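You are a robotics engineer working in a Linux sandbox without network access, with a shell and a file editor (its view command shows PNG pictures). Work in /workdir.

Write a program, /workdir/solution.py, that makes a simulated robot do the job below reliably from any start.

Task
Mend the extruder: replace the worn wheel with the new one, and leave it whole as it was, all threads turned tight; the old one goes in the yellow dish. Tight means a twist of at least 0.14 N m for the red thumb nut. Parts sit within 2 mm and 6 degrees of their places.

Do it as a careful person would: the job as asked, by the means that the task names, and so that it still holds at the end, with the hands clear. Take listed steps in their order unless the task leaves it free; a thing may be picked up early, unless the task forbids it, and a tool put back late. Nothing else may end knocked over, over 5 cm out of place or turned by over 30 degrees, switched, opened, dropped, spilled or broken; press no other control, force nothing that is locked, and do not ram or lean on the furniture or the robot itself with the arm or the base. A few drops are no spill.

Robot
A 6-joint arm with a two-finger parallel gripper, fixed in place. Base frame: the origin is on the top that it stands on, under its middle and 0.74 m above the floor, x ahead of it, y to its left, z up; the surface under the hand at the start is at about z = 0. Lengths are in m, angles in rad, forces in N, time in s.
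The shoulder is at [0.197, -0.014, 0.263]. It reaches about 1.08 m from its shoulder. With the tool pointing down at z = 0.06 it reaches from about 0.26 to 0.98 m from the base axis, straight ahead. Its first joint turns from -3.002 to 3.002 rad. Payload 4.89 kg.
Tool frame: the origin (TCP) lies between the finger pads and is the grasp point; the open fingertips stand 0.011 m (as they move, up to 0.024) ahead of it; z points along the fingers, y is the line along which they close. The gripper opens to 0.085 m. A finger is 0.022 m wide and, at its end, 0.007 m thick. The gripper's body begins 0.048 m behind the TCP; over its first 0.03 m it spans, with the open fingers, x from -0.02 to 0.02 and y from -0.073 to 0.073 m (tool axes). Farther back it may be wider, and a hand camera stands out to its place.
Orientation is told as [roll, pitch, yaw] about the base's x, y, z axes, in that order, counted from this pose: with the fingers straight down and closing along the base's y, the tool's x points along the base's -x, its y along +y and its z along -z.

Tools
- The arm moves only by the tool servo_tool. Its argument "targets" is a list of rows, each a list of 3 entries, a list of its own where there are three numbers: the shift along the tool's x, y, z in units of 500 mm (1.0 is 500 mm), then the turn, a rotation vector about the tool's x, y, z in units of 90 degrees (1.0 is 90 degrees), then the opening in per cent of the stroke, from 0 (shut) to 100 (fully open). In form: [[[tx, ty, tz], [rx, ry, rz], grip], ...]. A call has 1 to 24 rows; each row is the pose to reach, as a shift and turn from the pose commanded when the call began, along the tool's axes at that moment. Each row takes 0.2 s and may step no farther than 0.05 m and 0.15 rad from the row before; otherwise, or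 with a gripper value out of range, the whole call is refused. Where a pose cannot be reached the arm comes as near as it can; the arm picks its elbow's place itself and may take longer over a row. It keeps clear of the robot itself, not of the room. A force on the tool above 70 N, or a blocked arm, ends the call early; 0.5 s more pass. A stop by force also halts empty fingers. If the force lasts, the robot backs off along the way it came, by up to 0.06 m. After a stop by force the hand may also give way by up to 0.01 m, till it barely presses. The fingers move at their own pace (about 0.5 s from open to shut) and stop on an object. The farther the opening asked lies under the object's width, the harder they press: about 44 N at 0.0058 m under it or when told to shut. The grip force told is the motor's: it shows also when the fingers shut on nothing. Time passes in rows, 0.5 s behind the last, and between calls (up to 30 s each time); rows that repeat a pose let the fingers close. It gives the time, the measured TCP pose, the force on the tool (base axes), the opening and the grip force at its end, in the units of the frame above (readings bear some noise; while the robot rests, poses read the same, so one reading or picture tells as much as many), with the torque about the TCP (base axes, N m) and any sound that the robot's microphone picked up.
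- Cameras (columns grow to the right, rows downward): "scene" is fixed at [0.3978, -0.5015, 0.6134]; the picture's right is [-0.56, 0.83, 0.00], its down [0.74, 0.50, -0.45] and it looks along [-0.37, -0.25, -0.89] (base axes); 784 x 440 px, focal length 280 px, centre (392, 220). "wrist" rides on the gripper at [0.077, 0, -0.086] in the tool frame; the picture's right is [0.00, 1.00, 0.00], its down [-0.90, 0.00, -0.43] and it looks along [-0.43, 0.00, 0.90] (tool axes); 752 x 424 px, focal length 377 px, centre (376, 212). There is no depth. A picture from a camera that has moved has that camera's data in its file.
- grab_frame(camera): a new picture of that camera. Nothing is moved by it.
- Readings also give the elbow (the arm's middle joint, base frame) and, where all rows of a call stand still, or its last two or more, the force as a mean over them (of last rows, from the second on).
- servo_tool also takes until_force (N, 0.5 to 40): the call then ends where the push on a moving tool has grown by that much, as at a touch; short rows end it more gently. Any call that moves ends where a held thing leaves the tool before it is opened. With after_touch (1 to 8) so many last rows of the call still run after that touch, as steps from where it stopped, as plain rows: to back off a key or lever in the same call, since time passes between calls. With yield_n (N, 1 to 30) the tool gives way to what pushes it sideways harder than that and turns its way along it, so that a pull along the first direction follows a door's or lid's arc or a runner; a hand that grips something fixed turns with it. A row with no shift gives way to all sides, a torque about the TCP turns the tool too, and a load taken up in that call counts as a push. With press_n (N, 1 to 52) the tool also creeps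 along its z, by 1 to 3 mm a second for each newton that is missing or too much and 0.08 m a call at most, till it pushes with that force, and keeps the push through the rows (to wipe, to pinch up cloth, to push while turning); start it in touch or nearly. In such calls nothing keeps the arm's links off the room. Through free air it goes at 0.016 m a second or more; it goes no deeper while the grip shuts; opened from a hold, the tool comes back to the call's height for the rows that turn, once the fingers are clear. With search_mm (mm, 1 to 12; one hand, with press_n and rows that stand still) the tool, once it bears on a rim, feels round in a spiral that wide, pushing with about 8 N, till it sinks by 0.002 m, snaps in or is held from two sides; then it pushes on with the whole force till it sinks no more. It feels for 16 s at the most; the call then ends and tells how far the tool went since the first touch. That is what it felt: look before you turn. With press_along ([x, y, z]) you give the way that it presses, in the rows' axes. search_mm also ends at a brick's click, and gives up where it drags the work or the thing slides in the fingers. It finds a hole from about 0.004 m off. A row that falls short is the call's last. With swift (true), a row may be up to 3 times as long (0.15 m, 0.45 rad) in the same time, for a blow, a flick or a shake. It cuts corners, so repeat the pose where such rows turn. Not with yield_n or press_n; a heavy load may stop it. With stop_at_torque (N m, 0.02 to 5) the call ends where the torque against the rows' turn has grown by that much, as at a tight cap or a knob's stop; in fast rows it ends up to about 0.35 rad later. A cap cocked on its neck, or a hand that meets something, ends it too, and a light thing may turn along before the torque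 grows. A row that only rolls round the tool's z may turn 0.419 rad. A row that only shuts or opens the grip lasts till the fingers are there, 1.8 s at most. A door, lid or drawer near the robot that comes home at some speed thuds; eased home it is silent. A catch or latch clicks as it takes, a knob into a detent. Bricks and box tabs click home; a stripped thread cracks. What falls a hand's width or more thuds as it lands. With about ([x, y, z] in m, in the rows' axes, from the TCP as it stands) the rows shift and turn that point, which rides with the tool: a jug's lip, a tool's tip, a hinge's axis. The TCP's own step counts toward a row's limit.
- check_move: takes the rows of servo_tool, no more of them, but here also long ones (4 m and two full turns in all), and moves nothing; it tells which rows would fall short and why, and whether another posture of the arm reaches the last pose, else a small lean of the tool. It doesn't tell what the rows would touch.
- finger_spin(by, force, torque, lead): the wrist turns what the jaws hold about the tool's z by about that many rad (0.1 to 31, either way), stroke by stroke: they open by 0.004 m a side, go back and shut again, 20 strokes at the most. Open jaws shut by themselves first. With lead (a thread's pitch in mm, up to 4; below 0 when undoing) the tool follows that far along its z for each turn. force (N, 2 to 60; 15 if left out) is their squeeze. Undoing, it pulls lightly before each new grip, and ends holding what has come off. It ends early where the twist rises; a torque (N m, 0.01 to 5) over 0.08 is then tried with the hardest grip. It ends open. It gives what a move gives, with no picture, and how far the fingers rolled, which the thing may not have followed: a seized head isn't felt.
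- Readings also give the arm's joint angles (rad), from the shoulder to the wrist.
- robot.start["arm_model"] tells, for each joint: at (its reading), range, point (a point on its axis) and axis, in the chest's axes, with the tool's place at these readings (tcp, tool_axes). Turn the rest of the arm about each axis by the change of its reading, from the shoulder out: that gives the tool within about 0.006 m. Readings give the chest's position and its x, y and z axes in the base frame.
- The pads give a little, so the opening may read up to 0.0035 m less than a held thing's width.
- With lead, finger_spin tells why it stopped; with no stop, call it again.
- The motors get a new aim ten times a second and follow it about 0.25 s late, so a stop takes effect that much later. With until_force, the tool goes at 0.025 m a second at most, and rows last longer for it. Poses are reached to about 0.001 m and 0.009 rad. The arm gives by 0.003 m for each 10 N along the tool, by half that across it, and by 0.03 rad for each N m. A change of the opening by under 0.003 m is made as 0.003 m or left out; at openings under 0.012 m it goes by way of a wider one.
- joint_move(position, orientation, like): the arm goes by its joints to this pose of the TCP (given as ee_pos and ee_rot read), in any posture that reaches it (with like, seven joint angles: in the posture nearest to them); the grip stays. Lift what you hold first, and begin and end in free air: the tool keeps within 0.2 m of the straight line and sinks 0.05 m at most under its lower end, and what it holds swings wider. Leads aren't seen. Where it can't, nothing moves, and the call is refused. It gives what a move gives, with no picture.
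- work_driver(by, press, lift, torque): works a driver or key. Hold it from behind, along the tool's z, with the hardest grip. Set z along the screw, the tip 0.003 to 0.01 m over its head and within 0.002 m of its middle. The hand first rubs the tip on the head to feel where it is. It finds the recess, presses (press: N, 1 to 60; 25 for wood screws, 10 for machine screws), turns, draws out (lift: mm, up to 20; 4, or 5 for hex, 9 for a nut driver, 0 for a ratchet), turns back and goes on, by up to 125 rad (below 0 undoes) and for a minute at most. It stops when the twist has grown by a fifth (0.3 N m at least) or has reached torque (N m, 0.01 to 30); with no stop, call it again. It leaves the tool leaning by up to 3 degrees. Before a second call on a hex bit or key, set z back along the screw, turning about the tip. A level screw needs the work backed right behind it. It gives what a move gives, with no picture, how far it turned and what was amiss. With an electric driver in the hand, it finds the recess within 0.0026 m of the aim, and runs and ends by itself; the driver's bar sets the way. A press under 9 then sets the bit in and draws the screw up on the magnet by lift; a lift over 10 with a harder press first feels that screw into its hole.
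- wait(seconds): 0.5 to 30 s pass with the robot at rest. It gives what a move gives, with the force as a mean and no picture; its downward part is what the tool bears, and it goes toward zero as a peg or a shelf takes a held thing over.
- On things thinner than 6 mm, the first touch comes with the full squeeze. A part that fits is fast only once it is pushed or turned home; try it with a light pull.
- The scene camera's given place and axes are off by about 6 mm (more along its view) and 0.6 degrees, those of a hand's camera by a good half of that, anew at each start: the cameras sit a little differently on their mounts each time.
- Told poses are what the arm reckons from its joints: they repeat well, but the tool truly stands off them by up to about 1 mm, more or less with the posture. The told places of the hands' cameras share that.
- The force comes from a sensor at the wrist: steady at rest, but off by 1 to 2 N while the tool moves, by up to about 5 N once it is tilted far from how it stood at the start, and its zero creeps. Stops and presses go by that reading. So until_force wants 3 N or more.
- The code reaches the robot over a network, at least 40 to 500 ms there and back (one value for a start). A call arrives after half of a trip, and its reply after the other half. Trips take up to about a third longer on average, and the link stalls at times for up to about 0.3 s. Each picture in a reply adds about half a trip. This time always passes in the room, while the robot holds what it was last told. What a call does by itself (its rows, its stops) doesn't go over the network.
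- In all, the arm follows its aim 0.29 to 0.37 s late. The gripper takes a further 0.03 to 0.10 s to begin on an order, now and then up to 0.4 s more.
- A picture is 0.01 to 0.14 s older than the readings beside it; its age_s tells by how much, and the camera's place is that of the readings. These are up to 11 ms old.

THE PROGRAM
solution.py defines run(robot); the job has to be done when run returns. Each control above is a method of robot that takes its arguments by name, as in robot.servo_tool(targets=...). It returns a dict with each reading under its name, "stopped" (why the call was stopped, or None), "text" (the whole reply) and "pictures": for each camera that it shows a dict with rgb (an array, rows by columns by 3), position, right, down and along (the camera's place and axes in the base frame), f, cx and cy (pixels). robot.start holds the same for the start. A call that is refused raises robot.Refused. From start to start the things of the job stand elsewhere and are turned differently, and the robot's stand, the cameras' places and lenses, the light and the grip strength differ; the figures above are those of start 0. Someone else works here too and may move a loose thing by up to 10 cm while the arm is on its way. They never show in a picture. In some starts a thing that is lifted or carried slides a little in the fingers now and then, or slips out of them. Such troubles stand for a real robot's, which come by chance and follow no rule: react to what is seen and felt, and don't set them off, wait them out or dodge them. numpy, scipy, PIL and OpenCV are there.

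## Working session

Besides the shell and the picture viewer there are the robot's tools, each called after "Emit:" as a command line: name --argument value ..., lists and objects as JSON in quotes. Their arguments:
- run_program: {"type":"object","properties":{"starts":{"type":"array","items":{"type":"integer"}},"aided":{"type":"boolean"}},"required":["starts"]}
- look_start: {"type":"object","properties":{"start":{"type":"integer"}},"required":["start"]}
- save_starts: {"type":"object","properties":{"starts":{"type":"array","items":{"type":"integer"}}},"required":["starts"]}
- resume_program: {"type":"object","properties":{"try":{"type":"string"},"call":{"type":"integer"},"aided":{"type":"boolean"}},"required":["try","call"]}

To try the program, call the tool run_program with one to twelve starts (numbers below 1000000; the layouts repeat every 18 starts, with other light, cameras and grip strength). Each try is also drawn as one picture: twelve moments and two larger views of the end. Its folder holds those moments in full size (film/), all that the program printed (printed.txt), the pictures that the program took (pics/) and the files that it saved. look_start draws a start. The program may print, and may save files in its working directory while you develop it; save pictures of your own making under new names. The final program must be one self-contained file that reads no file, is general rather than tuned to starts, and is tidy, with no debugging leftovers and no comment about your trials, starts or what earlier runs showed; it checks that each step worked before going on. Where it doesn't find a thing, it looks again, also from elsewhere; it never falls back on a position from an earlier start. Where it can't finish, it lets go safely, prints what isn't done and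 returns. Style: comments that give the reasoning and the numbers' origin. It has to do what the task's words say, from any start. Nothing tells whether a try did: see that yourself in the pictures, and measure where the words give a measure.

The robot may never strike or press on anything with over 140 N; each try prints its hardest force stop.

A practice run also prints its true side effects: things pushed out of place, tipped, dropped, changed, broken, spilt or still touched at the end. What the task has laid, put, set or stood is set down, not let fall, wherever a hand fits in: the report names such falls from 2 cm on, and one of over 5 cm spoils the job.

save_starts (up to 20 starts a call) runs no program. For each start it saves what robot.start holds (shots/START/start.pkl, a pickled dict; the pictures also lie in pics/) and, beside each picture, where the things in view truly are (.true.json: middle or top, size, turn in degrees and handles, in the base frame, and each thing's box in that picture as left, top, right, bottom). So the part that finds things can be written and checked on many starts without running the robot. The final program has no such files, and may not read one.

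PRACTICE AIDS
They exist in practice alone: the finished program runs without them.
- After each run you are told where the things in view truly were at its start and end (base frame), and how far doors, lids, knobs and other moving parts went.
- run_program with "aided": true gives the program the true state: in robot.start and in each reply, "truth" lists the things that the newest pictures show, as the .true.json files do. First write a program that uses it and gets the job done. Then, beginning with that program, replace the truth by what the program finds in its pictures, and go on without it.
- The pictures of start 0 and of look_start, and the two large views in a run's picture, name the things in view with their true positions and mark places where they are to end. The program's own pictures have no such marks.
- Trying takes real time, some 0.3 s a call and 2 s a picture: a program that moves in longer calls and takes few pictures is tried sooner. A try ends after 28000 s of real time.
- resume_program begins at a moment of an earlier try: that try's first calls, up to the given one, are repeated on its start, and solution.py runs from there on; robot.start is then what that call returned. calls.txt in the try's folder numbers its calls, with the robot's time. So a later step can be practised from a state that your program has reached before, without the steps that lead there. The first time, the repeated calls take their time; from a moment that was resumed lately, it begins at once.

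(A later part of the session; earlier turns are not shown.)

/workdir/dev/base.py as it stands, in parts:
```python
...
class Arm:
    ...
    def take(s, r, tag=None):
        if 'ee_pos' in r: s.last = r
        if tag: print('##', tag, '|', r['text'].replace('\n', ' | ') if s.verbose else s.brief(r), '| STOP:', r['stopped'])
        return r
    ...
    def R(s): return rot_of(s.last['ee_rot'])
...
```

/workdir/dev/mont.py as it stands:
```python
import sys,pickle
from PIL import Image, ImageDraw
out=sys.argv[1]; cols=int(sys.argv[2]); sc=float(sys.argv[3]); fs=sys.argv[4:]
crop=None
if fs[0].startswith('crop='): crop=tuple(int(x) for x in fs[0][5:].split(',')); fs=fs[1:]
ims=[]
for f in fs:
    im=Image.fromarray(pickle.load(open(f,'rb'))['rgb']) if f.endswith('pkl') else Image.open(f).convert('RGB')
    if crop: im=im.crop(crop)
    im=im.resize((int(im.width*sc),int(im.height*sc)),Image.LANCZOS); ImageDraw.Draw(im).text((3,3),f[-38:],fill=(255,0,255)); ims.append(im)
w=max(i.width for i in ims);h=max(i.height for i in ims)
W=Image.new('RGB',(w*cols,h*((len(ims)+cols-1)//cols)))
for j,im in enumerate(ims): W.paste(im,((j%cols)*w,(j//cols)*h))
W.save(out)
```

View /workdir/pics/m.png

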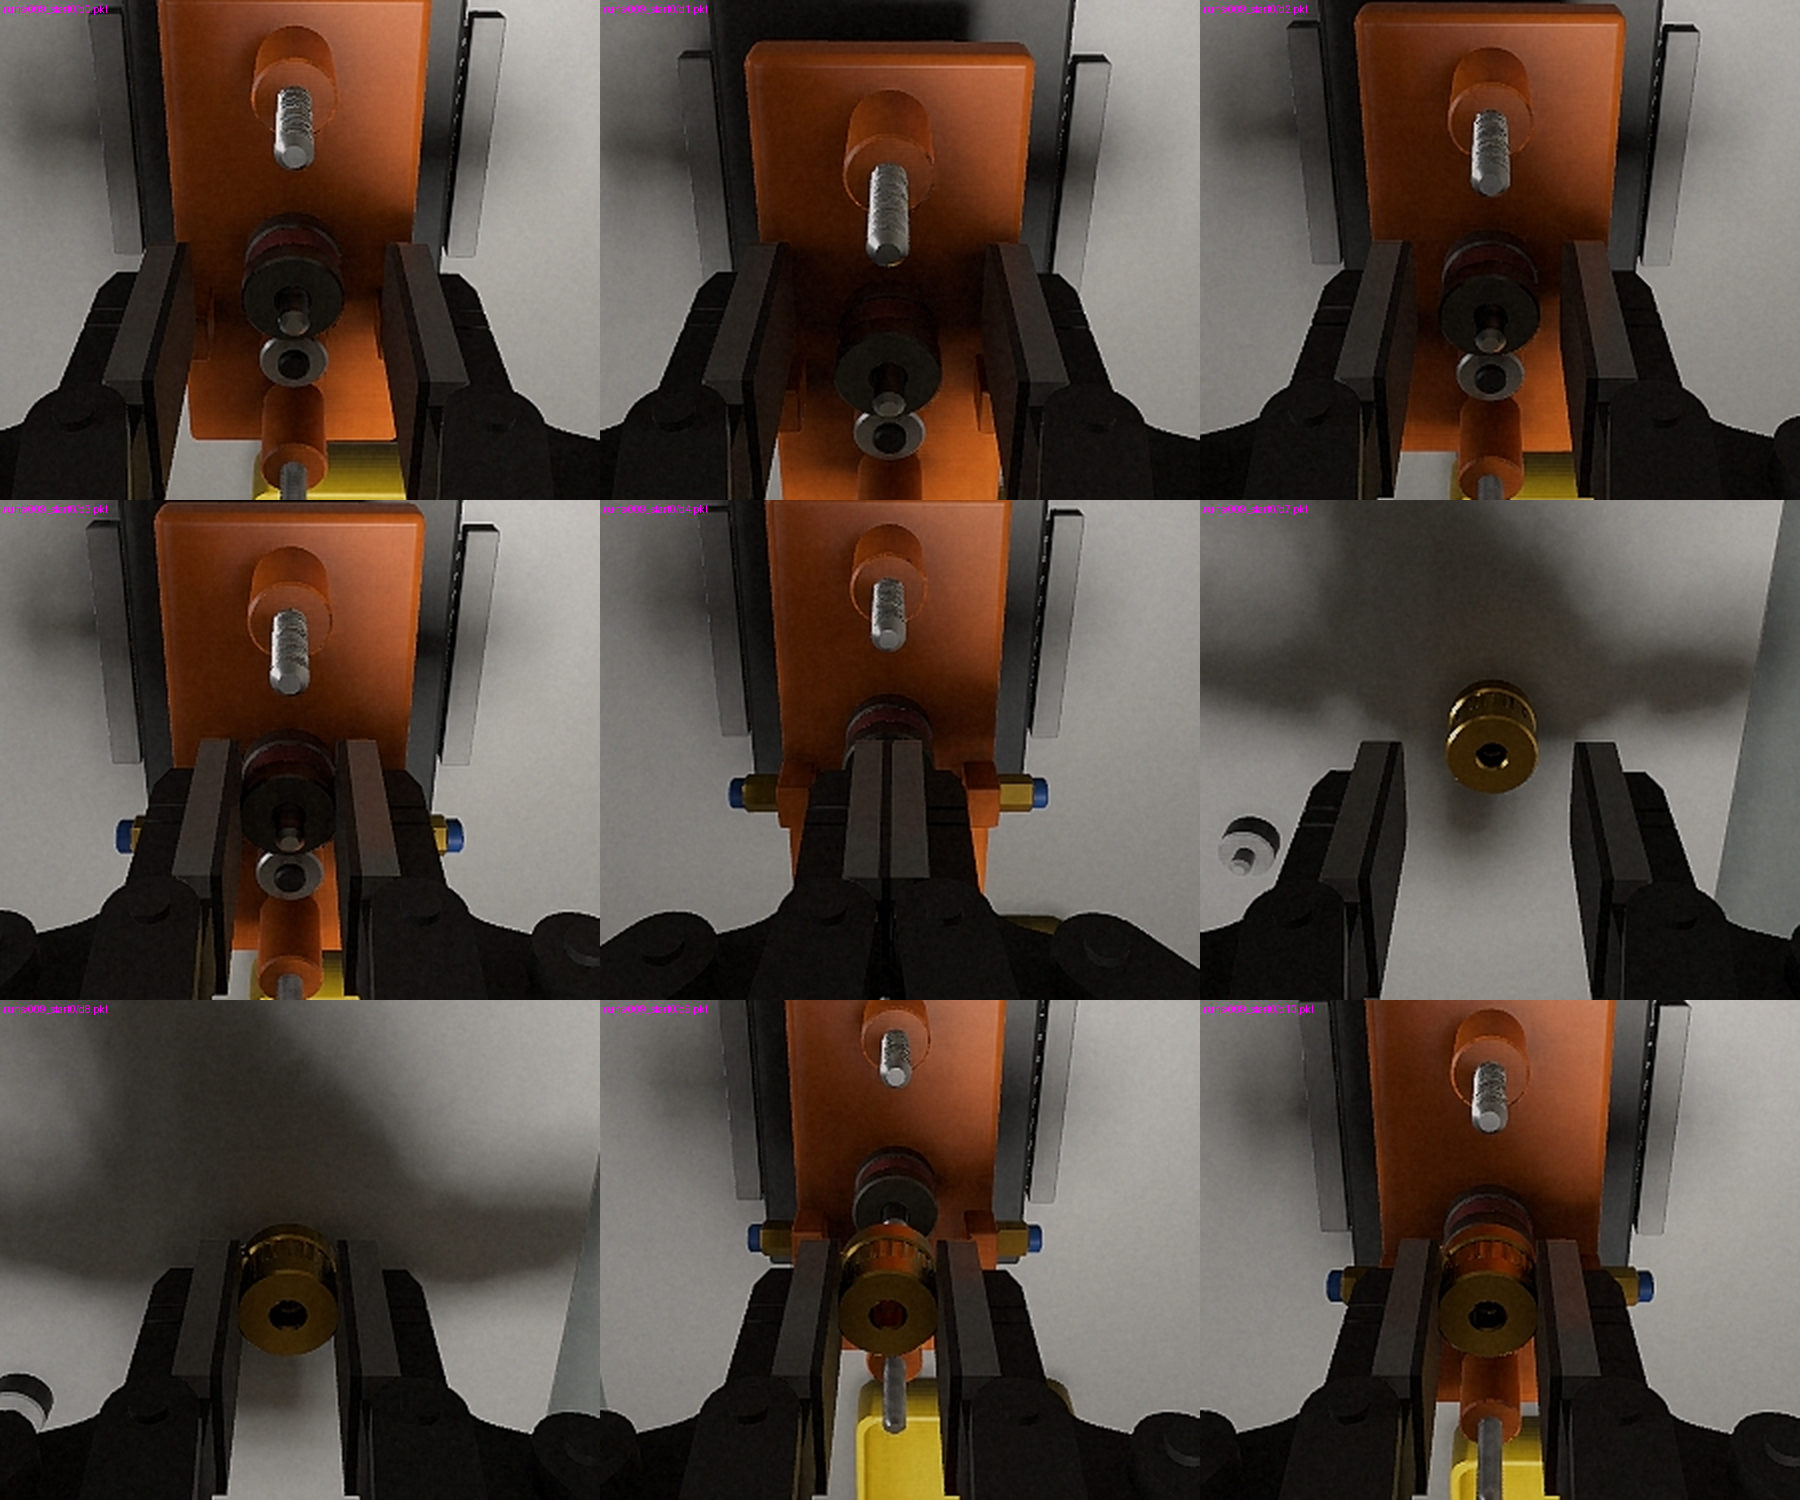

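```bash
cd /workdir; cat > dev/e7.py <<'EOF'
def run(robot):
    a = Arm(robot); a.grip = 35
    def st(d, hold=1, w=(0,0,0)):
        dd = a.R.T @ np.array(d)
        rows=[[list(dd/0.5), list(np.array(w)/(np.pi/2)), a.grip]]*hold
        p0=a.p
        r = a.take(robot.servo_tool(targets=rows))
        print(np.round(np.array(d)*1000,2), '->', np.round((a.p-p0)*1000,2), a.p, r['ee_rot'], r['joint angles'], r['t'])
    for i in range(3): st([0,0,0],3)
    for i in range(10): st([0.0003,0,0])
    for i in range(10): st([-0.0003,0,0])
    for i in range(8): st([0,0.0003,0])
    for i in range(4):
        st([0,0,0.01],3); st([0,0,-0.01],3)
    for i in range(6): st([0,0,-0.001])
EOF
cat dev/base.py dev/e7.py > solution.py
```

```text
(no output)
```

Emit:
resume_program --try "006_start0" --call 85

```text
start 0: the program ran to its end; ended at 507 s after 45 calls; force stops 0; side effects: none; picture: runs/010_start0/film.png
truly, at the start (base frame, m): new wheel middle [0.33, -0.337, 0.017], turned -132.0 degrees; extruder cover middle [0.25, -0.49, 0.087], turned -90.0 degrees; red thumb nut middle [0.25, -0.452, 0.098], turned -90.0 degrees; red thumb nut middle [0.25, -0.528, 0.098], turned -90.0 degrees; feed scrap top [0.275, -0.64, 0.013], turned -90.0 degrees; extruder middle [0.25, -0.49, 0.056], turned -90.0 degrees; repair jig plate middle [0.265, -0.49, 0.01], turned -90.0 degrees; yellow dish middle [0.275, -0.64, 0.02], turned -90.0 degrees
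truly, at the end (base frame, m): new wheel middle [0.33, -0.337, 0.017], turned -132.0 degrees; extruder cover middle [0.253, -0.74, 0.014], turned -90.0 degrees; red thumb nut middle [0.19, -0.369, 0.016], turned -87.0 degrees; red thumb nut middle [0.19, -0.309, 0.016], turned -102.0 degrees; worn wheel middle [0.249, -0.491, 0.073], turned -89.0 degrees; feed scrap top [0.275, -0.64, 0.013], turned -90.0 degrees; extruder middle [0.25, -0.491, 0.056], turned -90.0 degrees; repair jig plate middle [0.265, -0.49, 0.01], turned -90.0 degrees; yellow dish middle [0.275, -0.64, 0.02], turned -90.0 degrees; extruder leaflet middle [0.535, -0.438, 0.133], turned -96.0 degrees
0.1367] [-0.002, 0.002, 0.01] [-1.457, 0.332, 0.0, 2.056, 2.389, 1.573, -1.47] 487.0
[0.  0.3 0. ] -> [0.  0.  0.1] [ 0.2501 -0.4887  0.1368] [-0.002, 0.0, 0.01] [-1.457, 0.332, 0.0, 2.056, 2.389, 1.573, -1.47] 487.9
[0.  0.3 0. ] -> [0. 0. 0.] [ 0.2501 -0.4887  0.1368] [-0.002, 0.0, 0.01] [-1.457, 0.332, 0.0, 2.056, 2.389, 1.573, -1.47] 488.8
[0.  0.3 0. ] -> [-0.4  0.8 -0.1] [ 0.2497 -0.4879  0.1367] [-0.002, 0.0, 0.01] [-1.459, 0.33, 0.0, 2.059, 2.391, 1.573, -1.47] 489.7
[0.  0.3 0. ] -> [0. 0. 0.] [ 0.2497 -0.4879  0.1367] [-0.002, 0.0, 0.01] [-1.459, 0.33, 0.0, 2.059, 2.391, 1.573, -1.47] 490.6
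[ 0.  0. 10.] -> [-0.1  0.2  9.8] [ 0.2496 -0.4877  0.1465] [-0.002, 0.0, 0.01] [-1.459, 0.311, 0.0, 2.051, 2.363, 1.573, -1.47] 492.0
[  0.   0. -10.] -> [ 0.1 -0.1 -9.4] [ 0.2497 -0.4878  0.1371] [-0.002, 0.0, 0.01] [-1.459, 0.33, 0.0, 2.059, 2.389, 1.573, -1.47] 493.3
[ 0.  0. 10.] -> [-0.2  0.3  9.4] [ 0.2495 -0.4875  0.1465] [-0.002, 0.0, 0.01] [-1.459, 0.312, 0.0, 2.053, 2.365, 1.573, -1.47] 494.6
[  0.   0. -10.] -> [-0.1  0.  -9.7] [ 0.2494 -0.4875  0.1368] [-0.002, 0.0, 0.01] [-1.459, 0.33, 0.0, 2.059, 2.391, 1.573, -1.47] 496.0
[ 0.  0. 10.] -> [-0.1  0.   9.9] [ 0.2493 -0.4875  0.1467] [-0.002, 0.0, 0.01] [-1.459, 0.311, 0.0, 2.053, 2.363, 1.573, -1.47] 497.3
[  0.   0. -10.] -> [ 0.1 -0.1 -9.3] [ 0.2494 -0.4876  0.1374] [-0.002, 0.0, 0.01] [-1.459, 0.33, 0.0, 2.059, 2.389, 1.573, -1.47] 498.6
[ 0.  0. 10.] -> [0.1 0.1 8.9] [ 0.2495 -0.4875  0.1463] [-0.002, 0.0, 0.01] [-1.459, 0.312, 0.0, 2.053, 2.365, 1.573, -1.47] 499.9
[  0.   0. -10.] -> [ 0.   0.2 -9.5] [ 0.2495 -0.4873  0.1368] [-0.002, 0.0, 0.01] [-1.459, 0.33, 0.0, 2.059, 2.391, 1.573, -1.47] 501.3
[ 0.  0. -1.] -> [-0.2 -0.2 -1. ] [ 0.2493 -0.4875  0.1358] [-0.002, 0.0, 0.01] [-1.459, 0.332, 0.0, 2.061, 2.393, 1.573, -1.47] 502.2
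[ 0.  0. -1.] -> [-0.1 -0.1 -1.2] [ 0.2492 -0.4876  0.1346] [-0.002, 0.0, 0.01] [-1.459, 0.333, 0.0, 2.061, 2.396, 1.573, -1.47] 503.1
[ 0.  0. -1.] -> [ 0.3  0.1 -0.8] [ 0.2495 -0.4875  0.1338] [-0.002, 0.0, 0.01] [-1.459, 0.335, 0.0, 2.063, 2.4, 1.573, -1.47] 504.1
[ 0.  0. -1.] -> [ 0.1  0.  -1.3] [ 0.2496 -0.4875  0.1325] [-0.002, 0.0, 0.01] [-1.459, 0.339, 0.0, 2.063, 2.402, 1.573, -1.47] 505.0
[ 0.  0. -1.] -> [-0.2  0.1 -0.8] [ 0.2494 -0.4874  0.1317] [-0.002, 0.0, 0.01] [-1.459, 0.34, 0.0, 2.065, 2.405, 1.573, -1.47] 505.9
[ 0.  0. -1.] -> [-0.1 -0.1 -1. ] [ 0.2493 -0.4875  0.1307] [-0.002, 0.0, 0.01] [-1.459, 0.342, 0.0, 2.065, 2.409, 1.573, -1.47] 506.8
```

```bash
cd /workdir; cat runs/010*/printed.txt
```

```text
[0 0 0] -> [ 0.1  0.  -0.2] [ 0.25   -0.4901  0.1369] [-0.002, 0.0, 0.01] [-1.459, 0.335, 0.0, 2.053, 2.388, 1.573, -1.47] 462.1
[0 0 0] -> [0. 0. 0.] [ 0.25   -0.4901  0.1369] [-0.002, 0.0, 0.01] [-1.459, 0.335, 0.0, 2.053, 2.388, 1.573, -1.47] 463.4
[0 0 0] -> [0. 0. 0.] [ 0.25   -0.4901  0.1369] [-0.002, 0.0, 0.01] [-1.459, 0.335, 0.0, 2.053, 2.388, 1.573, -1.47] 464.7
[0.3 0.  0. ] -> [0. 0. 0.] [ 0.25   -0.4901  0.1369] [-0.002, 0.0, 0.01] [-1.459, 0.335, 0.0, 2.053, 2.388, 1.573, -1.47] 465.7
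[0.3 0.  0. ] -> [0.  0.1 0. ] [ 0.25   -0.49    0.1369] [-0.002, 0.0, 0.01] [-1.459, 0.335, 0.0, 2.053, 2.388, 1.573, -1.47] 466.6
[0.3 0.  0. ] -> [0.7 0.5 0.1] [ 0.2507 -0.4895  0.137 ] [-0.002, 0.002, 0.01] [-1.457, 0.333, 0.0, 2.053, 2.388, 1.573, -1.468] 467.5
[0.3 0.  0. ] -> [0. 0. 0.] [ 0.2507 -0.4895  0.137 ] [-0.002, 0.0, 0.01] [-1.457, 0.333, 0.0, 2.053, 2.388, 1.573, -1.468] 468.4
[0.3 0.  0. ] -> [ 0.6 -0.8 -0.2] [ 0.2513 -0.4903  0.1368] [-0.002, 0.002, 0.01] [-1.456, 0.335, 0.0, 2.051, 2.388, 1.573, -1.466] 469.4
[0.3 0.  0. ] -> [0.  0.  0.1] [ 0.2513 -0.4903  0.1369] [-0.002, 0.0, 0.01] [-1.456, 0.335, 0.0, 2.051, 2.388, 1.573, -1.466] 470.3
[0.3 0.  0. ] -> [ 0.8  0.7 -0.1] [ 0.2521 -0.4896  0.1368] [-0.002, 0.002, 0.01] [-1.454, 0.335, 0.0, 2.051, 2.388, 1.573, -1.464] 471.2
[0.3 0.  0. ] -> [ 0.  -0.1  0. ] [ 0.2521 -0.4897  0.1368] [-0.002, 0.0, 0.01] [-1.454, 0.335, 0.0, 2.051, 2.388, 1.573, -1.464] 472.1
[0.3 0.  0. ] -> [0. 0. 0.] [ 0.2521 -0.4897  0.1368] [-0.002, 0.0, 0.01] [-1.454, 0.335, 0.0, 2.051, 2.388, 1.573, -1.464] 473.0
[0.3 0.  0. ] -> [0.  0.  0.1] [ 0.2521 -0.4897  0.1369] [-0.002, 0.0, 0.01] [-1.454, 0.335, 0.0, 2.051, 2.388, 1.573, -1.464] 473.9
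[-0.3  0.   0. ] -> [ 0.   0.  -0.1] [ 0.2521 -0.4897  0.1368] [-0.002, 0.0, 0.01] [-1.454, 0.335, 0.0, 2.051, 2.388, 1.573, -1.464] 474.9
[-0.3  0.   0. ] -> [0.  0.  0.1] [ 0.2521 -0.4897  0.1369] [-0.002, 0.0, 0.01] [-1.454, 0.335, 0.0, 2.051, 2.388, 1.573, -1.464] 475.9
[-0.3  0.   0. ] -> [ 0.   0.  -0.1] [ 0.2521 -0.4897  0.1368] [-0.002, 0.0, 0.01] [-1.454, 0.335, 0.0, 2.051, 2.388, 1.573, -1.464] 476.9
[-0.3  0.   0. ] -> [0. 0. 0.] [ 0.2521 -0.4897  0.1368] [-0.002, 0.0, 0.01] [-1.454, 0.335, 0.0, 2.051, 2.388, 1.573, -1.464] 477.8
[-0.3  0.   0. ] -> [-0.9 -0.8  0.2] [ 0.2512 -0.4905  0.137 ] [-0.002, 0.0, 0.01] [-1.456, 0.335, 0.0, 2.051, 2.388, 1.571, -1.466] 478.7
[-0.3  0.   0. ] -> [0.1 0.1 0. ] [ 0.2513 -0.4904  0.137 ] [-0.002, 0.0, 0.01] [-1.456, 0.335, 0.0, 2.051, 2.388, 1.573, -1.466] 479.6
[-0.3  0.   0. ] -> [0. 0. 0.] [ 0.2513 -0.4904  0.137 ] [-0.002, 0.0, 0.01] [-1.456, 0.335, 0.0, 2.051, 2.388, 1.573, -1.466] 480.6
[-0.3  0.   0. ] -> [-0.6  1.   0. ] [ 0.2507 -0.4894  0.137 ] [-0.002, 0.0, 0.01] [-1.457, 0.333, 0.0, 2.054, 2.389, 1.573, -1.468] 481.5
[-0.3  0.   0. ] -> [-0.9 -0.8 -0.1] [ 0.2498 -0.4902  0.1369] [-0.002, 0.0, 0.01] [-1.459, 0.335, 0.0, 2.053, 2.388, 1.571, -1.47] 482.4
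[-0.3  0.   0. ] -> [0.1 0.  0. ] [ 0.2499 -0.4902  0.1369] [-0.002, 0.0, 0.01] [-1.459, 0.335, 0.0, 2.053, 2.388, 1.573, -1.47] 483.3
[0.  0.3 0. ] -> [0. 0. 0.] [ 0.2499 -0.4902  0.1369] [-0.002, 0.0, 0.01] [-1.459, 0.335, 0.0, 2.053, 2.388, 1.573, -1.47] 484.2
[0.  0.3 0. ] -> [0. 0. 0.] [ 0.2499 -0.4902  0.1369] [-0.002, 0.0, 0.01] [-1.459, 0.335, 0.0, 2.053, 2.388, 1.573, -1.47] 485.1
[0.  0.3 0. ] -> [-0.6  1.   0. ] [ 0.2493 -0.4892  0.1369] [-0.002, 0.0, 0.01] [-1.459, 0.333, 0.0, 2.056, 2.389, 1.573, -1.471] 486.0
[0.  0.3 0. ] -> [ 0.8  0.5 -0.2] [ 0.2501 -0.4887  0.1367] [-0.002, 0.002, 0.01] [-1.457, 0.332, 0.0, 2.056, 2.389, 1.573, -1.47] 487.0
[0.  0.3 0. ] -> [0.  0.  0.1] [ 0.2501 -0.4887  0.1368] [-0.002, 0.0, 0.01] [-1.457, 0.332, 0.0, 2.056, 2.389, 1.573, -1.47] 487.9
[0.  0.3 0. ] -> [0. 0. 0.] [ 0.2501 -0.4887  0.1368] [-0.002, 0.0, 0.01] [-1.457, 0.332, 0.0, 2.056, 2.389, 1.573, -1.47] 488.8
[0.  0.3 0. ] -> [-0.4  0.8 -0.1] [ 0.2497 -0.4879  0.1367] [-0.002, 0.0, 0.01] [-1.459, 0.33, 0.0, 2.059, 2.391, 1.573, -1.47] 489.7
[0.  0.3 0. ] -> [0. 0. 0.] [ 0.2497 -0.4879  0.1367] [-0.002, 0.0, 0.01] [-1.459, 0.33, 0.0, 2.059, 2.391, 1.573, -1.47] 490.6
[ 0.  0. 10.] -> [-0.1  0.2  9.8] [ 0.2496 -0.4877  0.1465] [-0.002, 0.0, 0.01] [-1.459, 0.311, 0.0, 2.051, 2.363, 1.573, -1.47] 492.0
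[  0.   0. -10.] -> [ 0.1 -0.1 -9.4] [ 0.2497 -0.4878  0.1371] [-0.002, 0.0, 0.01] [-1.459, 0.33, 0.0, 2.059, 2.389, 1.573, -1.47] 493.3
[ 0.  0. 10.] -> [-0.2  0.3  9.4] [ 0.2495 -0.4875  0.1465] [-0.002, 0.0, 0.01] [-1.459, 0.312, 0.0, 2.053, 2.365, 1.573, -1.47] 494.6
[  0.   0. -10.] -> [-0.1  0.  -9.7] [ 0.2494 -0.4875  0.1368] [-0.002, 0.0, 0.01] [-1.459, 0.33, 0.0, 2.059, 2.391, 1.573, -1.47] 496.0
[ 0.  0. 10.] -> [-0.1  0.   9.9] [ 0.2493 -0.4875  0.1467] [-0.002, 0.0, 0.01] [-1.459, 0.311, 0.0, 2.053, 2.363, 1.573, -1.47] 497.3
[  0.   0. -10.] -> [ 0.1 -0.1 -9.3] [ 0.2494 -0.4876  0.1374] [-0.002, 0.0, 0.01] [-1.459, 0.33, 0.0, 2.059, 2.389, 1.573, -1.47] 498.6
[ 0.  0. 10.] -> [0.1 0.1 8.9] [ 0.2495 -0.4875  0.1463] [-0.002, 0.0, 0.01] [-1.459, 0.312, 0.0, 2.053, 2.365, 1.573, -1.47] 499.9
[  0.   0. -10.] -> [ 0.   0.2 -9.5] [ 0.2495 -0.4873  0.1368] [-0.002, 0.0, 0.01] [-1.459, 0.33, 0.0, 2.059, 2.391, 1.573, -1.47] 501.3
[ 0.  0. -1.] -> [-0.2 -0.2 -1. ] [ 0.2493 -0.4875  0.1358] [-0.002, 0.0, 0.01] [-1.459, 0.332, 0.0, 2.061, 2.393, 1.573, -1.47] 502.2
[ 0.  0. -1.] -> [-0.1 -0.1 -1.2] [ 0.2492 -0.4876  0.1346] [-0.002, 0.0, 0.01] [-1.459, 0.333, 0.0, 2.061, 2.396, 1.573, -1.47] 503.1
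[ 0.  0. -1.] -> [ 0.3  0.1 -0.8] [ 0.2495 -0.4875  0.1338] [-0.002, 0.0, 0.01] [-1.459, 0.335, 0.0, 2.063, 2.4, 1.573, -1.47] 504.1
[ 0.  0. -1.] -> [ 0.1  0.  -1.3] [ 0.2496 -0.4875  0.1325] [-0.002, 0.0, 0.01] [-1.459, 0.339, 0.0, 2.063, 2.402, 1.573, -1.47] 505.0
[ 0.  0. -1.] -> [-0.2  0.1 -0.8] [ 0.2494 -0.4874  0.1317] [-0.002, 0.0, 0.01] [-1.459, 0.34, 0.0, 2.065, 2.405, 1.573, -1.47] 505.9
[ 0.  0. -1.] -> [-0.1 -0.1 -1. ] [ 0.2493 -0.4875  0.1307] [-0.002, 0.0, 0.01] [-1.459, 0.342, 0.0, 2.065, 2.409, 1.573, -1.47] 506.8
```

```bash
cd /workdir; cat > dev/base.py <<'EOF'
import numpy as np, pickle, time, os
from scipy.spatial.transform import Rotation as Rot
R0 = np.diag([-1.0, 1.0, -1.0]); Z = np.array([0,0,1.])
def rot_of(rpy): return Rot.from_euler('xyz', rpy).as_matrix() @ R0
def down(yaw): return rot_of([0, 0, yaw])
def wrap(a): return (a + np.pi) % (2*np.pi) - np.pi
class Arm:
    def __init__(s, robot):
        s.robot = robot; s.last = robot.start; s.grip = 100.0
        s.cp, s.cR = s.p, s.R
    def take(s, r, tag=None):
        s.last = r
        if tag:
            print('#', tag, r['t'], r['ee_pos'], r['ee_rot'], 'F', r.get('mean force', r['wrist_force']), 'T', r['torque'], 'w', r['gripper_width'], r['finger_force'], '|', ' | '.join(l for l in r['text'].split('\n') if not l.startswith(('t:','ee_','wrist_f','mean f','torque:','gripper_w','finger_f','joint','elbow','chest'))))
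        return r
    @property
    def p(s): return np.array(s.last['ee_pos'])
    @property
    def R(s): return rot_of(s.last['ee_rot'])
    def sync(s): s.cp, s.cR = s.p, s.R
    def go(s, p, R=None, grip=None, step=0.04, hold=0, tag=None, **kw):
        if grip is not None: s.grip = grip
        R1 = s.cR if R is None else R
        while True:
            d = s.cR.T @ (np.array(p) - s.cp); w = Rot.from_matrix(s.cR.T @ R1).as_rotvec()
            n = max(1, int(np.ceil(np.linalg.norm(d)/step)), int(np.ceil(np.linalg.norm(w)/0.14)))
            m = min(n, 24-hold)
            rows = [[list(d*k/n/0.5), list(w*k/n/(np.pi/2)), s.grip] for k in range(1, m+1)]
            rows += [rows[-1]]*hold
            r = s.take(s.robot.servo_tool(targets=rows, **kw), tag)
            f = m/n
            if r['stopped'] and np.linalg.norm(d) > 1e-4: f = np.clip((s.p - s.cp) @ (s.cR @ d)/(d@d), 0, 1)
            s.cp = s.cp + s.cR @ d*f; s.cR = s.cR @ Rot.from_rotvec(w*f).as_matrix()
            if kw.get('press_n') or kw.get('yield_n'): s.sync()
            elif not r['stopped']:
                s.cp = s.cp + 0.3*(s.p - s.cp)
                s.cR = s.cR @ Rot.from_rotvec(0.3*Rot.from_matrix(s.cR.T @ s.R).as_rotvec()).as_matrix()
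            if m == n or r['stopped']: return r
    def jaws(s, w, tag='jaws'):
        s.grip = float(np.clip(w/0.085*100, 0, 100))
        return s.take(s.robot.servo_tool(targets=[[[0,0,0],[0,0,0],s.grip]]), tag)
    def snap(s, name, cam='wrist'):
        r = s.robot.grab_frame(camera=cam)
        d = dict(r['pictures'][cam]); d['ee_pos'] = s.last['ee_pos']; d['ee_rot'] = s.last['ee_rot']; d['truth'] = r.get('truth'); d['width'] = s.last['gripper_width']
        pickle.dump(d, open(f'{name}.pkl', 'wb'))
        return r
def things(r, name):
    return [x for x in r['truth'] if x['name'] == name]
def tr(r):
    return '; '.join('%s %s y%s t%s' % (t['name'], t.get('centre'), t['yaw'], t.get('tilt')) for t in r['truth'] if t['name'] in ('red thumb nut','extruder','extruder cover','worn wheel','new wheel'))
def fine(a, p, R, tol=0.0006, tag='fine'):
    for i in range(4):
        a.go(p, R, hold=2, tag=None)
        e = np.array(p) - a.p
        if np.hypot(*e[:2]) < tol and abs(e[2]) < 0.0008: break
    print('fine', i, np.round(e*1000,1), a.last['ee_rot'])
EOF
cat > dev/e6.py <<'EOF'
def run(robot):
    a = Arm(robot); a.grip = 35
    C = np.array([0.2495, -0.491, 0]); yaw = np.radians(-89.8)
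    ex = np.array([np.cos(yaw), np.sin(yaw), 0]); ey = np.array([-ex[1], ex[0], 0])
    R = down(yaw)
    a.go(C + Z*0.14, R)
    fine(a, C + Z*0.115 - ex*0.007, R)
    a.go(C + Z*0.091 - ex*0.007, R, step=0.002, until_force=4, tag='grip'); a.snap('d2')
    a.jaws(0.0); print(tr(a.snap('d3')))
    a.go(a.cp + Z*0.03, R, step=0.003, until_force=8, tag='lift'); print(tr(a.snap('d4')))
    if a.last['gripper_width'] < 0.01: return
    a.go(C + Z*0.15, R)
    D = np.array([0.275, -0.64, 0])
    a.go(D + Z*0.15, R)
    a.go(D + Z*0.06, R)
    a.go(D + Z*0.03, R, step=0.003, until_force=4, tag='dish'); print(tr(a.snap('d5')))
    a.jaws(0.03)
    a.go(D + Z*0.16, R); print(tr(a.snap('d6')))
    a.go(C + Z*0.16, R)
    a.go(C + Z*0.125, R, hold=2); a.snap('e0')
    a.go(C + Z*0.16, R)
    W = np.array([0.33, -0.337, 0])
    a.go(W + Z*0.16, R)
    fine(a, W + Z*0.06 - ex*0.007, R); a.snap('d7')
    fine(a, W + Z*0.036 - ex*0.007, R)
    a.jaws(0.0); print(tr(a.snap('d8')))
    a.go(W + Z*0.15, R)
    fine(a, C + Z*0.13 - ex*0.007, R); print(tr(a.snap('d9')))
    if a.last['gripper_width'] < 0.01: return
    a.go(C + Z*0.085 - ex*0.007, R, step=0.002, until_force=5, tag='wheel'); print(tr(a.snap('d10')))
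    a.jaws(0.028)
    a.go(a.cp + Z*0.035, R, hold=2);  print(tr(a.snap('e1')))
    a.go(C + Z*0.16, R, grip=78)
    P = np.array([0.253, -0.74, 0])
    a.go(P + Z*0.16, R)
    fine(a, P + Z*0.06, R)
    fine(a, P + Z*0.0325, R)
    a.jaws(0.0); print(tr(a.snap('e2')))
    a.go(P + Z*0.15, R)
    fine(a, C + Z*0.135, R); print(tr(a.snap('e3')))
    if a.last['gripper_width'] < 0.01: return
    a.go(C + Z*0.1, R, step=0.002, until_force=5, tag='cover'); print(tr(a.snap('e4')))
EOF
cat dev/base.py dev/e6.py > solution.py
```

```text
(no output)
```

Emit:
resume_program --try "006_start0" --call 85 --aided true

```text
start 0: the program ran to its end; ended at 523 s after 49 calls; force stops 0; side effects: none; picture: runs/011_start0/film.png
truly, at the start (base frame, m): new wheel middle [0.33, -0.337, 0.017], turned -132.0 degrees; extruder cover middle [0.25, -0.49, 0.087], turned -90.0 degrees; red thumb nut middle [0.25, -0.452, 0.098], turned -90.0 degrees; red thumb nut middle [0.25, -0.528, 0.098], turned -90.0 degrees; feed scrap top [0.275, -0.64, 0.013], turned -90.0 degrees; extruder middle [0.25, -0.49, 0.056], turned -90.0 degrees; repair jig plate middle [0.265, -0.49, 0.01], turned -90.0 degrees; yellow dish middle [0.275, -0.64, 0.02], turned -90.0 degrees
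truly, at the end (base frame, m): new wheel middle [0.25, -0.49, 0.073], turned -130.0 degrees; extruder cover middle [0.255, -0.739, 0.014], turned -87.0 degrees; red thumb nut middle [0.19, -0.369, 0.016], turned -87.0 degrees; red thumb nut middle [0.19, -0.309, 0.016], turned -102.0 degrees; worn wheel middle [0.275, -0.647, 0.021], turned -65.0 degrees; feed scrap top [0.275, -0.64, 0.013], turned -90.0 degrees; extruder middle [0.25, -0.49, 0.056], turned -90.0 degrees; repair jig plate middle [0.265, -0.49, 0.01], turned -90.0 degrees; yellow dish middle [0.275, -0.64, 0.02], turned -90.0 degrees; extruder leaflet middle [0.535, -0.438, 0.133], turned -96.0 degrees
[0.003, 0.002, -1.562]
# jaws 496.3 [0.3296, -0.3304, 0.0358] [0.003, 0.002, -1.562] F [-0.18, -0.49, 1.09] T [0.04, -0.04, 0.0] w 0.0179 44.2 | 
new wheel [0.329, -0.337, 0.017] y-132.0 t0; extruder cover [0.253, -0.74, 0.014] y-90.0 t0; red thumb nut [0.19, -0.369, 0.016] y-87.0 t0; red thumb nut [0.19, -0.309, 0.016] y-102.0 t0; worn wheel [0.275, -0.647, 0.021] y-65.0 t0; extruder [0.25, -0.49, 0.056] y-90.0 t0
fine 0 [ 0.4  0.4 -0.1] [-0.002, -0.002, -1.569]
new wheel [0.249, -0.491, 0.111] y-132.0 t0; extruder cover [0.253, -0.74, 0.014] y-90.0 t0; red thumb nut [0.19, -0.369, 0.016] y-87.0 t0; red thumb nut [0.19, -0.309, 0.016] y-102.0 t0; worn wheel [0.275, -0.647, 0.021] y-65.0 t0; extruder [0.25, -0.49, 0.056] y-90.0 t0
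# wheel 503.2 [0.2497, -0.484, 0.1131] [-0.002, -0.002, -1.569] F [-0.2, -0.4, 0.1] T [0.07, -0.07, -0.02] w 0.0179 43.5 | stopped in row 11: the force on the tool changed by as much as was asked; the commanded pose now lies on the row's line, as far along as the tool got
new wheel [0.249, -0.491, 0.094] y-132.0 t0; extruder cover [0.253, -0.74, 0.014] y-90.0 t0; red thumb nut [0.19, -0.369, 0.016] y-87.0 t0; red thumb nut [0.19, -0.309, 0.016] y-102.0 t0; worn wheel [0.275, -0.647, 0.021] y-65.0 t0; extruder [0.25, -0.49, 0.056] y-90.0 t0
# jaws 504.5 [0.2497, -0.484, 0.1131] [-0.002, -0.002, -1.569] F [-0.31, -0.48, 0.48] T [0.03, -0.05, -0.02] w 0.0277 0.0 | 
new wheel [0.25, -0.49, 0.073] y-130.0 t0; extruder cover [0.253, -0.74, 0.014] y-90.0 t0; red thumb nut [0.19, -0.369, 0.016] y-87.0 t0; red thumb nut [0.19, -0.309, 0.016] y-102.0 t0; worn wheel [0.275, -0.647, 0.021] y-65.0 t0; extruder [0.25, -0.49, 0.056] y-90.0 t0
fine 0 [-0.2  0.3 -0.1] [-0.002, -0.002, -1.569]
fine 0 [-0.1 -0.3  0.1] [-0.002, -0.002, -1.569]
# jaws 514.6 [0.2531, -0.7397, 0.0327] [-0.002, -0.002, -1.569] F [-0.21, -0.11, 1.57] T [-0.02, -0.06, -0.02] w 0.046 43.6 | 
new wheel [0.25, -0.49, 0.073] y-130.0 t0; extruder cover [0.253, -0.74, 0.014] y-90.0 t0; red thumb nut [0.19, -0.369, 0.016] y-87.0 t0; red thumb nut [0.19, -0.309, 0.016] y-102.0 t0; worn wheel [0.275, -0.647, 0.021] y-65.0 t0; extruder [0.25, -0.49, 0.056] y-90.0 t0
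fine 3 [ 0.5  0.7 -0.5] [-0.002, -0.002, -1.569]
new wheel [0.25, -0.49, 0.073] y-130.0 t0; extruder cover [0.255, -0.739, 0.014] y-87.0 t0; red thumb nut [0.19, -0.369, 0.016] y-87.0 t0; red thumb nut [0.19, -0.309, 0.016] y-102.0 t0; worn wheel [0.275, -0.647, 0.021] y-65.0 t0; extruder [0.25, -0.49, 0.056] y-90.0 t0
```

```bash
cd /workdir; cat runs/011*/printed.txt | cut -c1-290; tail -1 runs/011*/calls.txt
```

```text
fine 3 [-0.6 -0.   0.2] [0.003, 0.002, -1.57]
# grip 471.9 [0.2493, -0.4841, 0.0915] [-0.004, -0.004, -1.562] F [-0.4, -0.9, 0.9] T [0.11, -0.06, -0.01] w 0.03 0.1 | 
# jaws 473.3 [0.2495, -0.484, 0.0915] [-0.004, -0.004, -1.562] F [0.38, -0.75, 0.97] T [0.07, -0.04, -0.01] w 0.0179 43.9 | 
new wheel [0.33, -0.337, 0.017] y-132.0 t0; extruder cover [0.253, -0.74, 0.014] y-90.0 t0; red thumb nut [0.19, -0.369, 0.016] y-87.0 t0; red thumb nut [0.19, -0.309, 0.016] y-102.0 t0; worn wheel [0.249, -0.491, 0.073] y-89.0 t0; extruder [0.25, -0.491, 0.056] y-90.0 t0
# lift 476.4 [0.2495, -0.484, 0.1215] [-0.004, -0.004, -1.562] F [0.0, -0.7, -0.2] T [0.09, -0.01, -0.02] w 0.0179 43.9 | 
new wheel [0.33, -0.337, 0.017] y-132.0 t0; extruder cover [0.253, -0.74, 0.014] y-90.0 t0; red thumb nut [0.19, -0.369, 0.016] y-87.0 t0; red thumb nut [0.19, -0.309, 0.016] y-102.0 t0; worn wheel [0.249, -0.491, 0.103] y-89.0 t0; extruder [0.25, -0.49, 0.056] y-90.0 t0
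# dish 482.9 [0.275, -0.6404, 0.0393] [-0.005, 0.0, -1.571] F [-0.4, -0.1, 1.2] T [0.02, -0.04, 0.03] w 0.0167 43.8 | stopped in row 9: the force on the tool changed by as much as was asked; the commanded pose now lies on the row's line, as far along as the tool got
new wheel [0.33, -0.337, 0.017] y-132.0 t0; extruder cover [0.253, -0.74, 0.014] y-90.0 t0; red thumb nut [0.19, -0.369, 0.016] y-87.0 t0; red thumb nut [0.19, -0.309, 0.016] y-102.0 t0; worn wheel [0.275, -0.647, 0.021] y-65.0 t0; extruder [0.25, -0.49, 0.056] y-90.0 t0
# jaws 484.3 [0.2751, -0.6404, 0.0393] [-0.005, 0.0, -1.571] F [-0.14, -0.42, 0.56] T [0.07, -0.06, 0.02] w 0.0296 0.0 | 
new wheel [0.33, -0.337, 0.017] y-132.0 t0; extruder cover [0.253, -0.74, 0.014] y-90.0 t0; red thumb nut [0.19, -0.369, 0.016] y-87.0 t0; red thumb nut [0.19, -0.309, 0.016] y-102.0 t0; worn wheel [0.275, -0.647, 0.021] y-65.0 t0; extruder [0.25, -0.49, 0.056] y-90.0 t0
fine 0 [ 0.6 -0.  -0.2] [0.003, 0.002, -1.571]
fine 0 [0.3 0.4 0.2] [0.003, 0.002, -1.562]
# jaws 496.3 [0.3296, -0.3304, 0.0358] [0.003, 0.002, -1.562] F [-0.18, -0.49, 1.09] T [0.04, -0.04, 0.0] w 0.0179 44.2 | 
new wheel [0.329, -0.337, 0.017] y-132.0 t0; extruder cover [0.253, -0.74, 0.014] y-90.0 t0; red thumb nut [0.19, -0.369, 0.016] y-87.0 t0; red thumb nut [0.19, -0.309, 0.016] y-102.0 t0; worn wheel [0.275, -0.647, 0.021] y-65.0 t0; extruder [0.25, -0.49, 0.056] y-90.0 t0
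fine 0 [ 0.4  0.4 -0.1] [-0.002, -0.002, -1.569]
new wheel [0.249, -0.491, 0.111] y-132.0 t0; extruder cover [0.253, -0.74, 0.014] y-90.0 t0; red thumb nut [0.19, -0.369, 0.016] y-87.0 t0; red thumb nut [0.19, -0.309, 0.016] y-102.0 t0; worn wheel [0.275, -0.647, 0.021] y-65.0 t0; extruder [0.25, -0.49, 0.056] y-90.0 t0
# wheel 503.2 [0.2497, -0.484, 0.1131] [-0.002, -0.002, -1.569] F [-0.2, -0.4, 0.1] T [0.07, -0.07, -0.02] w 0.0179 43.5 | stopped in row 11: the force on the tool changed by as much as was asked; the commanded pose now lies on the row's line, as far along as the tool got
new wheel [0.249, -0.491, 0.094] y-132.0 t0; extruder cover [0.253, -0.74, 0.014] y-90.0 t0; red thumb nut [0.19, -0.369, 0.016] y-87.0 t0; red thumb nut [0.19, -0.309, 0.016] y-102.0 t0; worn wheel [0.275, -0.647, 0.021] y-65.0 t0; extruder [0.25, -0.49, 0.056] y-90.0 t0
# jaws 504.5 [0.2497, -0.484, 0.1131] [-0.002, -0.002, -1.569] F [-0.31, -0.48, 0.48] T [0.03, -0.05, -0.02] w 0.0277 0.0 | 
new wheel [0.25, -0.49, 0.073] y-130.0 t0; extruder cover [0.253, -0.74, 0.014] y-90.0 t0; red thumb nut [0.19, -0.369, 0.016] y-87.0 t0; red thumb nut [0.19, -0.309, 0.016] y-102.0 t0; worn wheel [0.275, -0.647, 0.021] y-65.0 t0; extruder [0.25, -0.49, 0.056] y-90.0 t0
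fine 0 [-0.2  0.3 -0.1] [-0.002, -0.002, -1.569]
fine 0 [-0.1 -0.3  0.1] [-0.002, -0.002, -1.569]
# jaws 514.6 [0.2531, -0.7397, 0.0327] [-0.002, -0.002, -1.569] F [-0.21, -0.11, 1.57] T [-0.02, -0.06, -0.02] w 0.046 43.6 | 
new wheel [0.25, -0.49, 0.073] y-130.0 t0; extruder cover [0.253, -0.74, 0.014] y-90.0 t0; red thumb nut [0.19, -0.369, 0.016] y-87.0 t0; red thumb nut [0.19, -0.309, 0.016] y-102.0 t0; worn wheel [0.275, -0.647, 0.021] y-65.0 t0; extruder [0.25, -0.49, 0.056] y-90.0 t0
fine 3 [ 0.5  0.7 -0.5] [-0.002, -0.002, -1.569]
new wheel [0.25, -0.49, 0.073] y-130.0 t0; extruder cover [0.255, -0.739, 0.014] y-87.0 t0; red thumb nut [0.19, -0.369, 0.016] y-87.0 t0; red thumb nut [0.19, -0.309, 0.016] y-102.0 t0; worn wheel [0.275, -0.647, 0.021] y-65.0 t0; extruder [0.25, -0.49, 0.056] y-90.0 t0
134 523.2 s grab_frame
```

```bash
cd /workdir; tail -12 runs/011*/calls.txt; python3 dev/mont.py pics/m.png 3 2 crop=226,130,526,380 runs/011_start0/{d3,d5,d6,e0,d8,d9,d10,e1,e2}.pkl
```

```text
123 507.6 s servo_tool
124 509.7 s servo_tool
125 511.4 s servo_tool
126 512.7 s servo_tool
127 514.6 s servo_tool
128 514.8 s grab_frame
129 516.5 s servo_tool
130 519.0 s servo_tool
131 520.4 s servo_tool
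132 521.7 s servo_tool
133 523.0 s servo_tool
134 523.2 s grab_frame
```

View /workdir/pics/m.png

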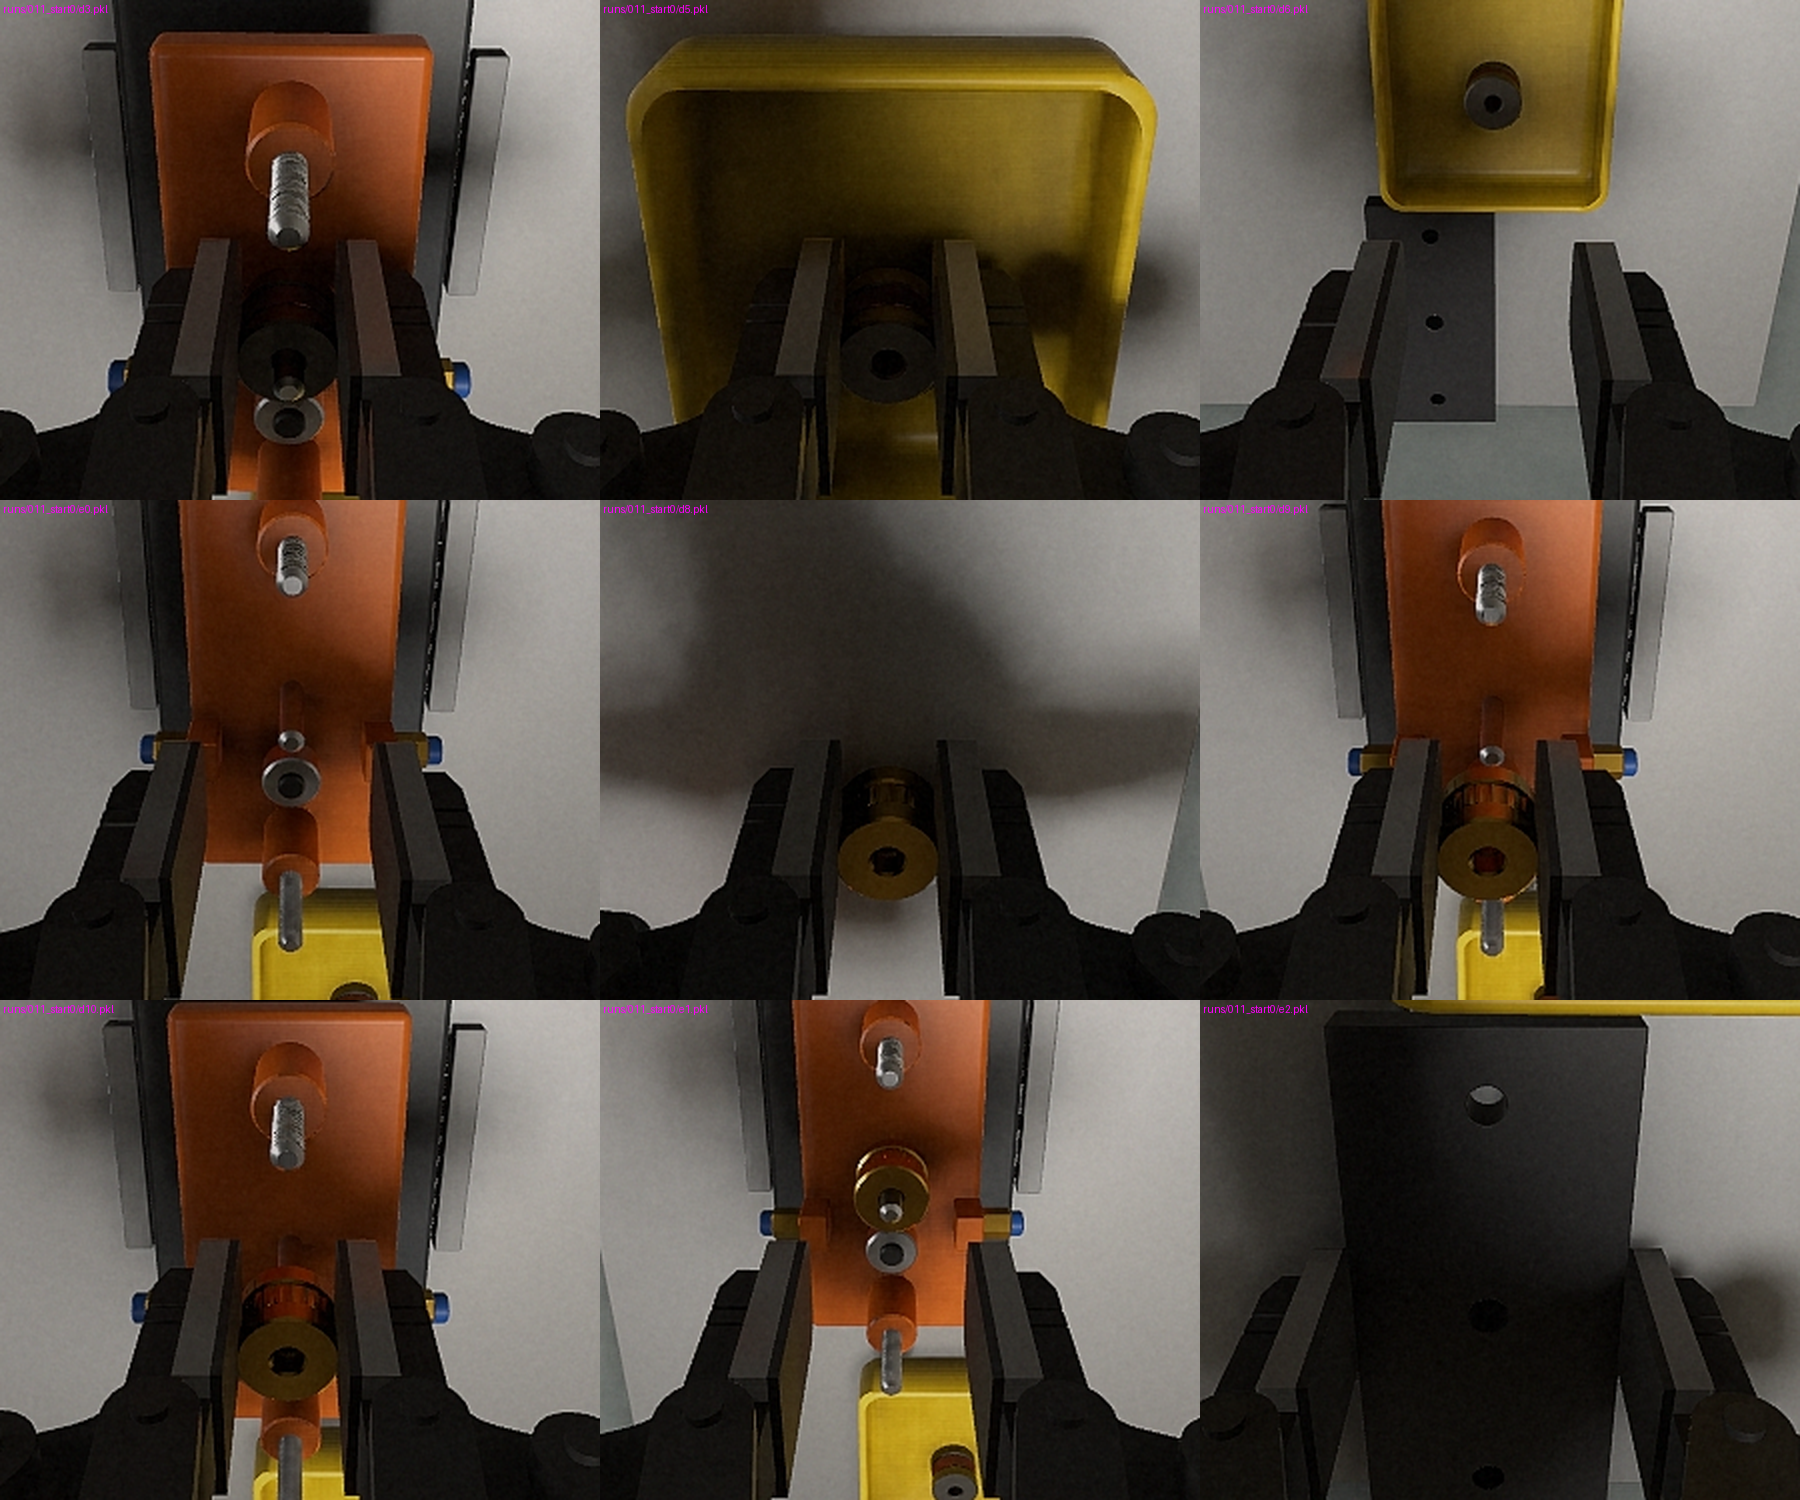

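```bash
cd /workdir; cat > dev/e8.py <<'EOF'
def run(robot):
    a = Arm(robot); a.grip = 78
    C = np.array([0.25, -0.4903, 0]); yaw = np.radians(-89.9)
    ex = np.array([np.cos(yaw), np.sin(yaw), 0]); ey = np.array([-ex[1], ex[0], 0])
    R = down(yaw)
    a.go(C + Z*0.16, R)
    for k in range(3):
        c = things(a.snap('x'), 'extruder cover')[0]; P = np.array(c['centre']); P[2] = 0; Rc = down(np.radians(c['yaw']))
        a.go(P + Z*0.16, Rc, grip=78)
        fine(a, P + Z*0.06, Rc)
        fine(a, P + Z*0.0325, Rc)
        a.jaws(0.0)
        a.go(P + Z*0.15, Rc, step=0.02, tag='lift')
        if a.last['gripper_width'] > 0.01: break
    fine(a, C + Z*0.135, R); print(tr(a.snap('e3')))
    if a.last['gripper_width'] < 0.01: return
    a.go(C + Z*0.1, R, step=0.002, until_force=12, tag='cover'); print(tr(a.snap('e4')))
    a.jaws(0.06)
    a.go(C + Z*0.16, R, hold=2); print(tr(a.snap('e5')))
    N = np.array([0.19, -0.369, 0])
    for k in range(3):
        a.go(N + Z*0.16, R, grip=42)
        fine(a, N + Z*0.06, R)
        fine(a, N + Z*0.0355, R)
        a.jaws(0.0)
        a.go(N + Z*0.15, R, step=0.02, tag='lift')
        if a.last['gripper_width'] > 0.01: break
    S = C - ex*0.038
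    fine(a, S + Z*0.138, R); print(tr(a.snap('f0')))
    if a.last['gripper_width'] < 0.01: return
    a.go(S + Z*0.115, R, step=0.001, until_force=6, tag='nut'); print(tr(a.snap('f1')))
    for i in range(5):
        r = a.take(robot.finger_spin(by=31 if i else 3.14, lead=0.8, force=30, torque=0.25), 'spin')
        print(tr(a.snap('g%d' % i)))
        if r['stopped']: break
EOF
cat dev/base.py dev/e8.py > solution.py
```

```text
(no output)
```

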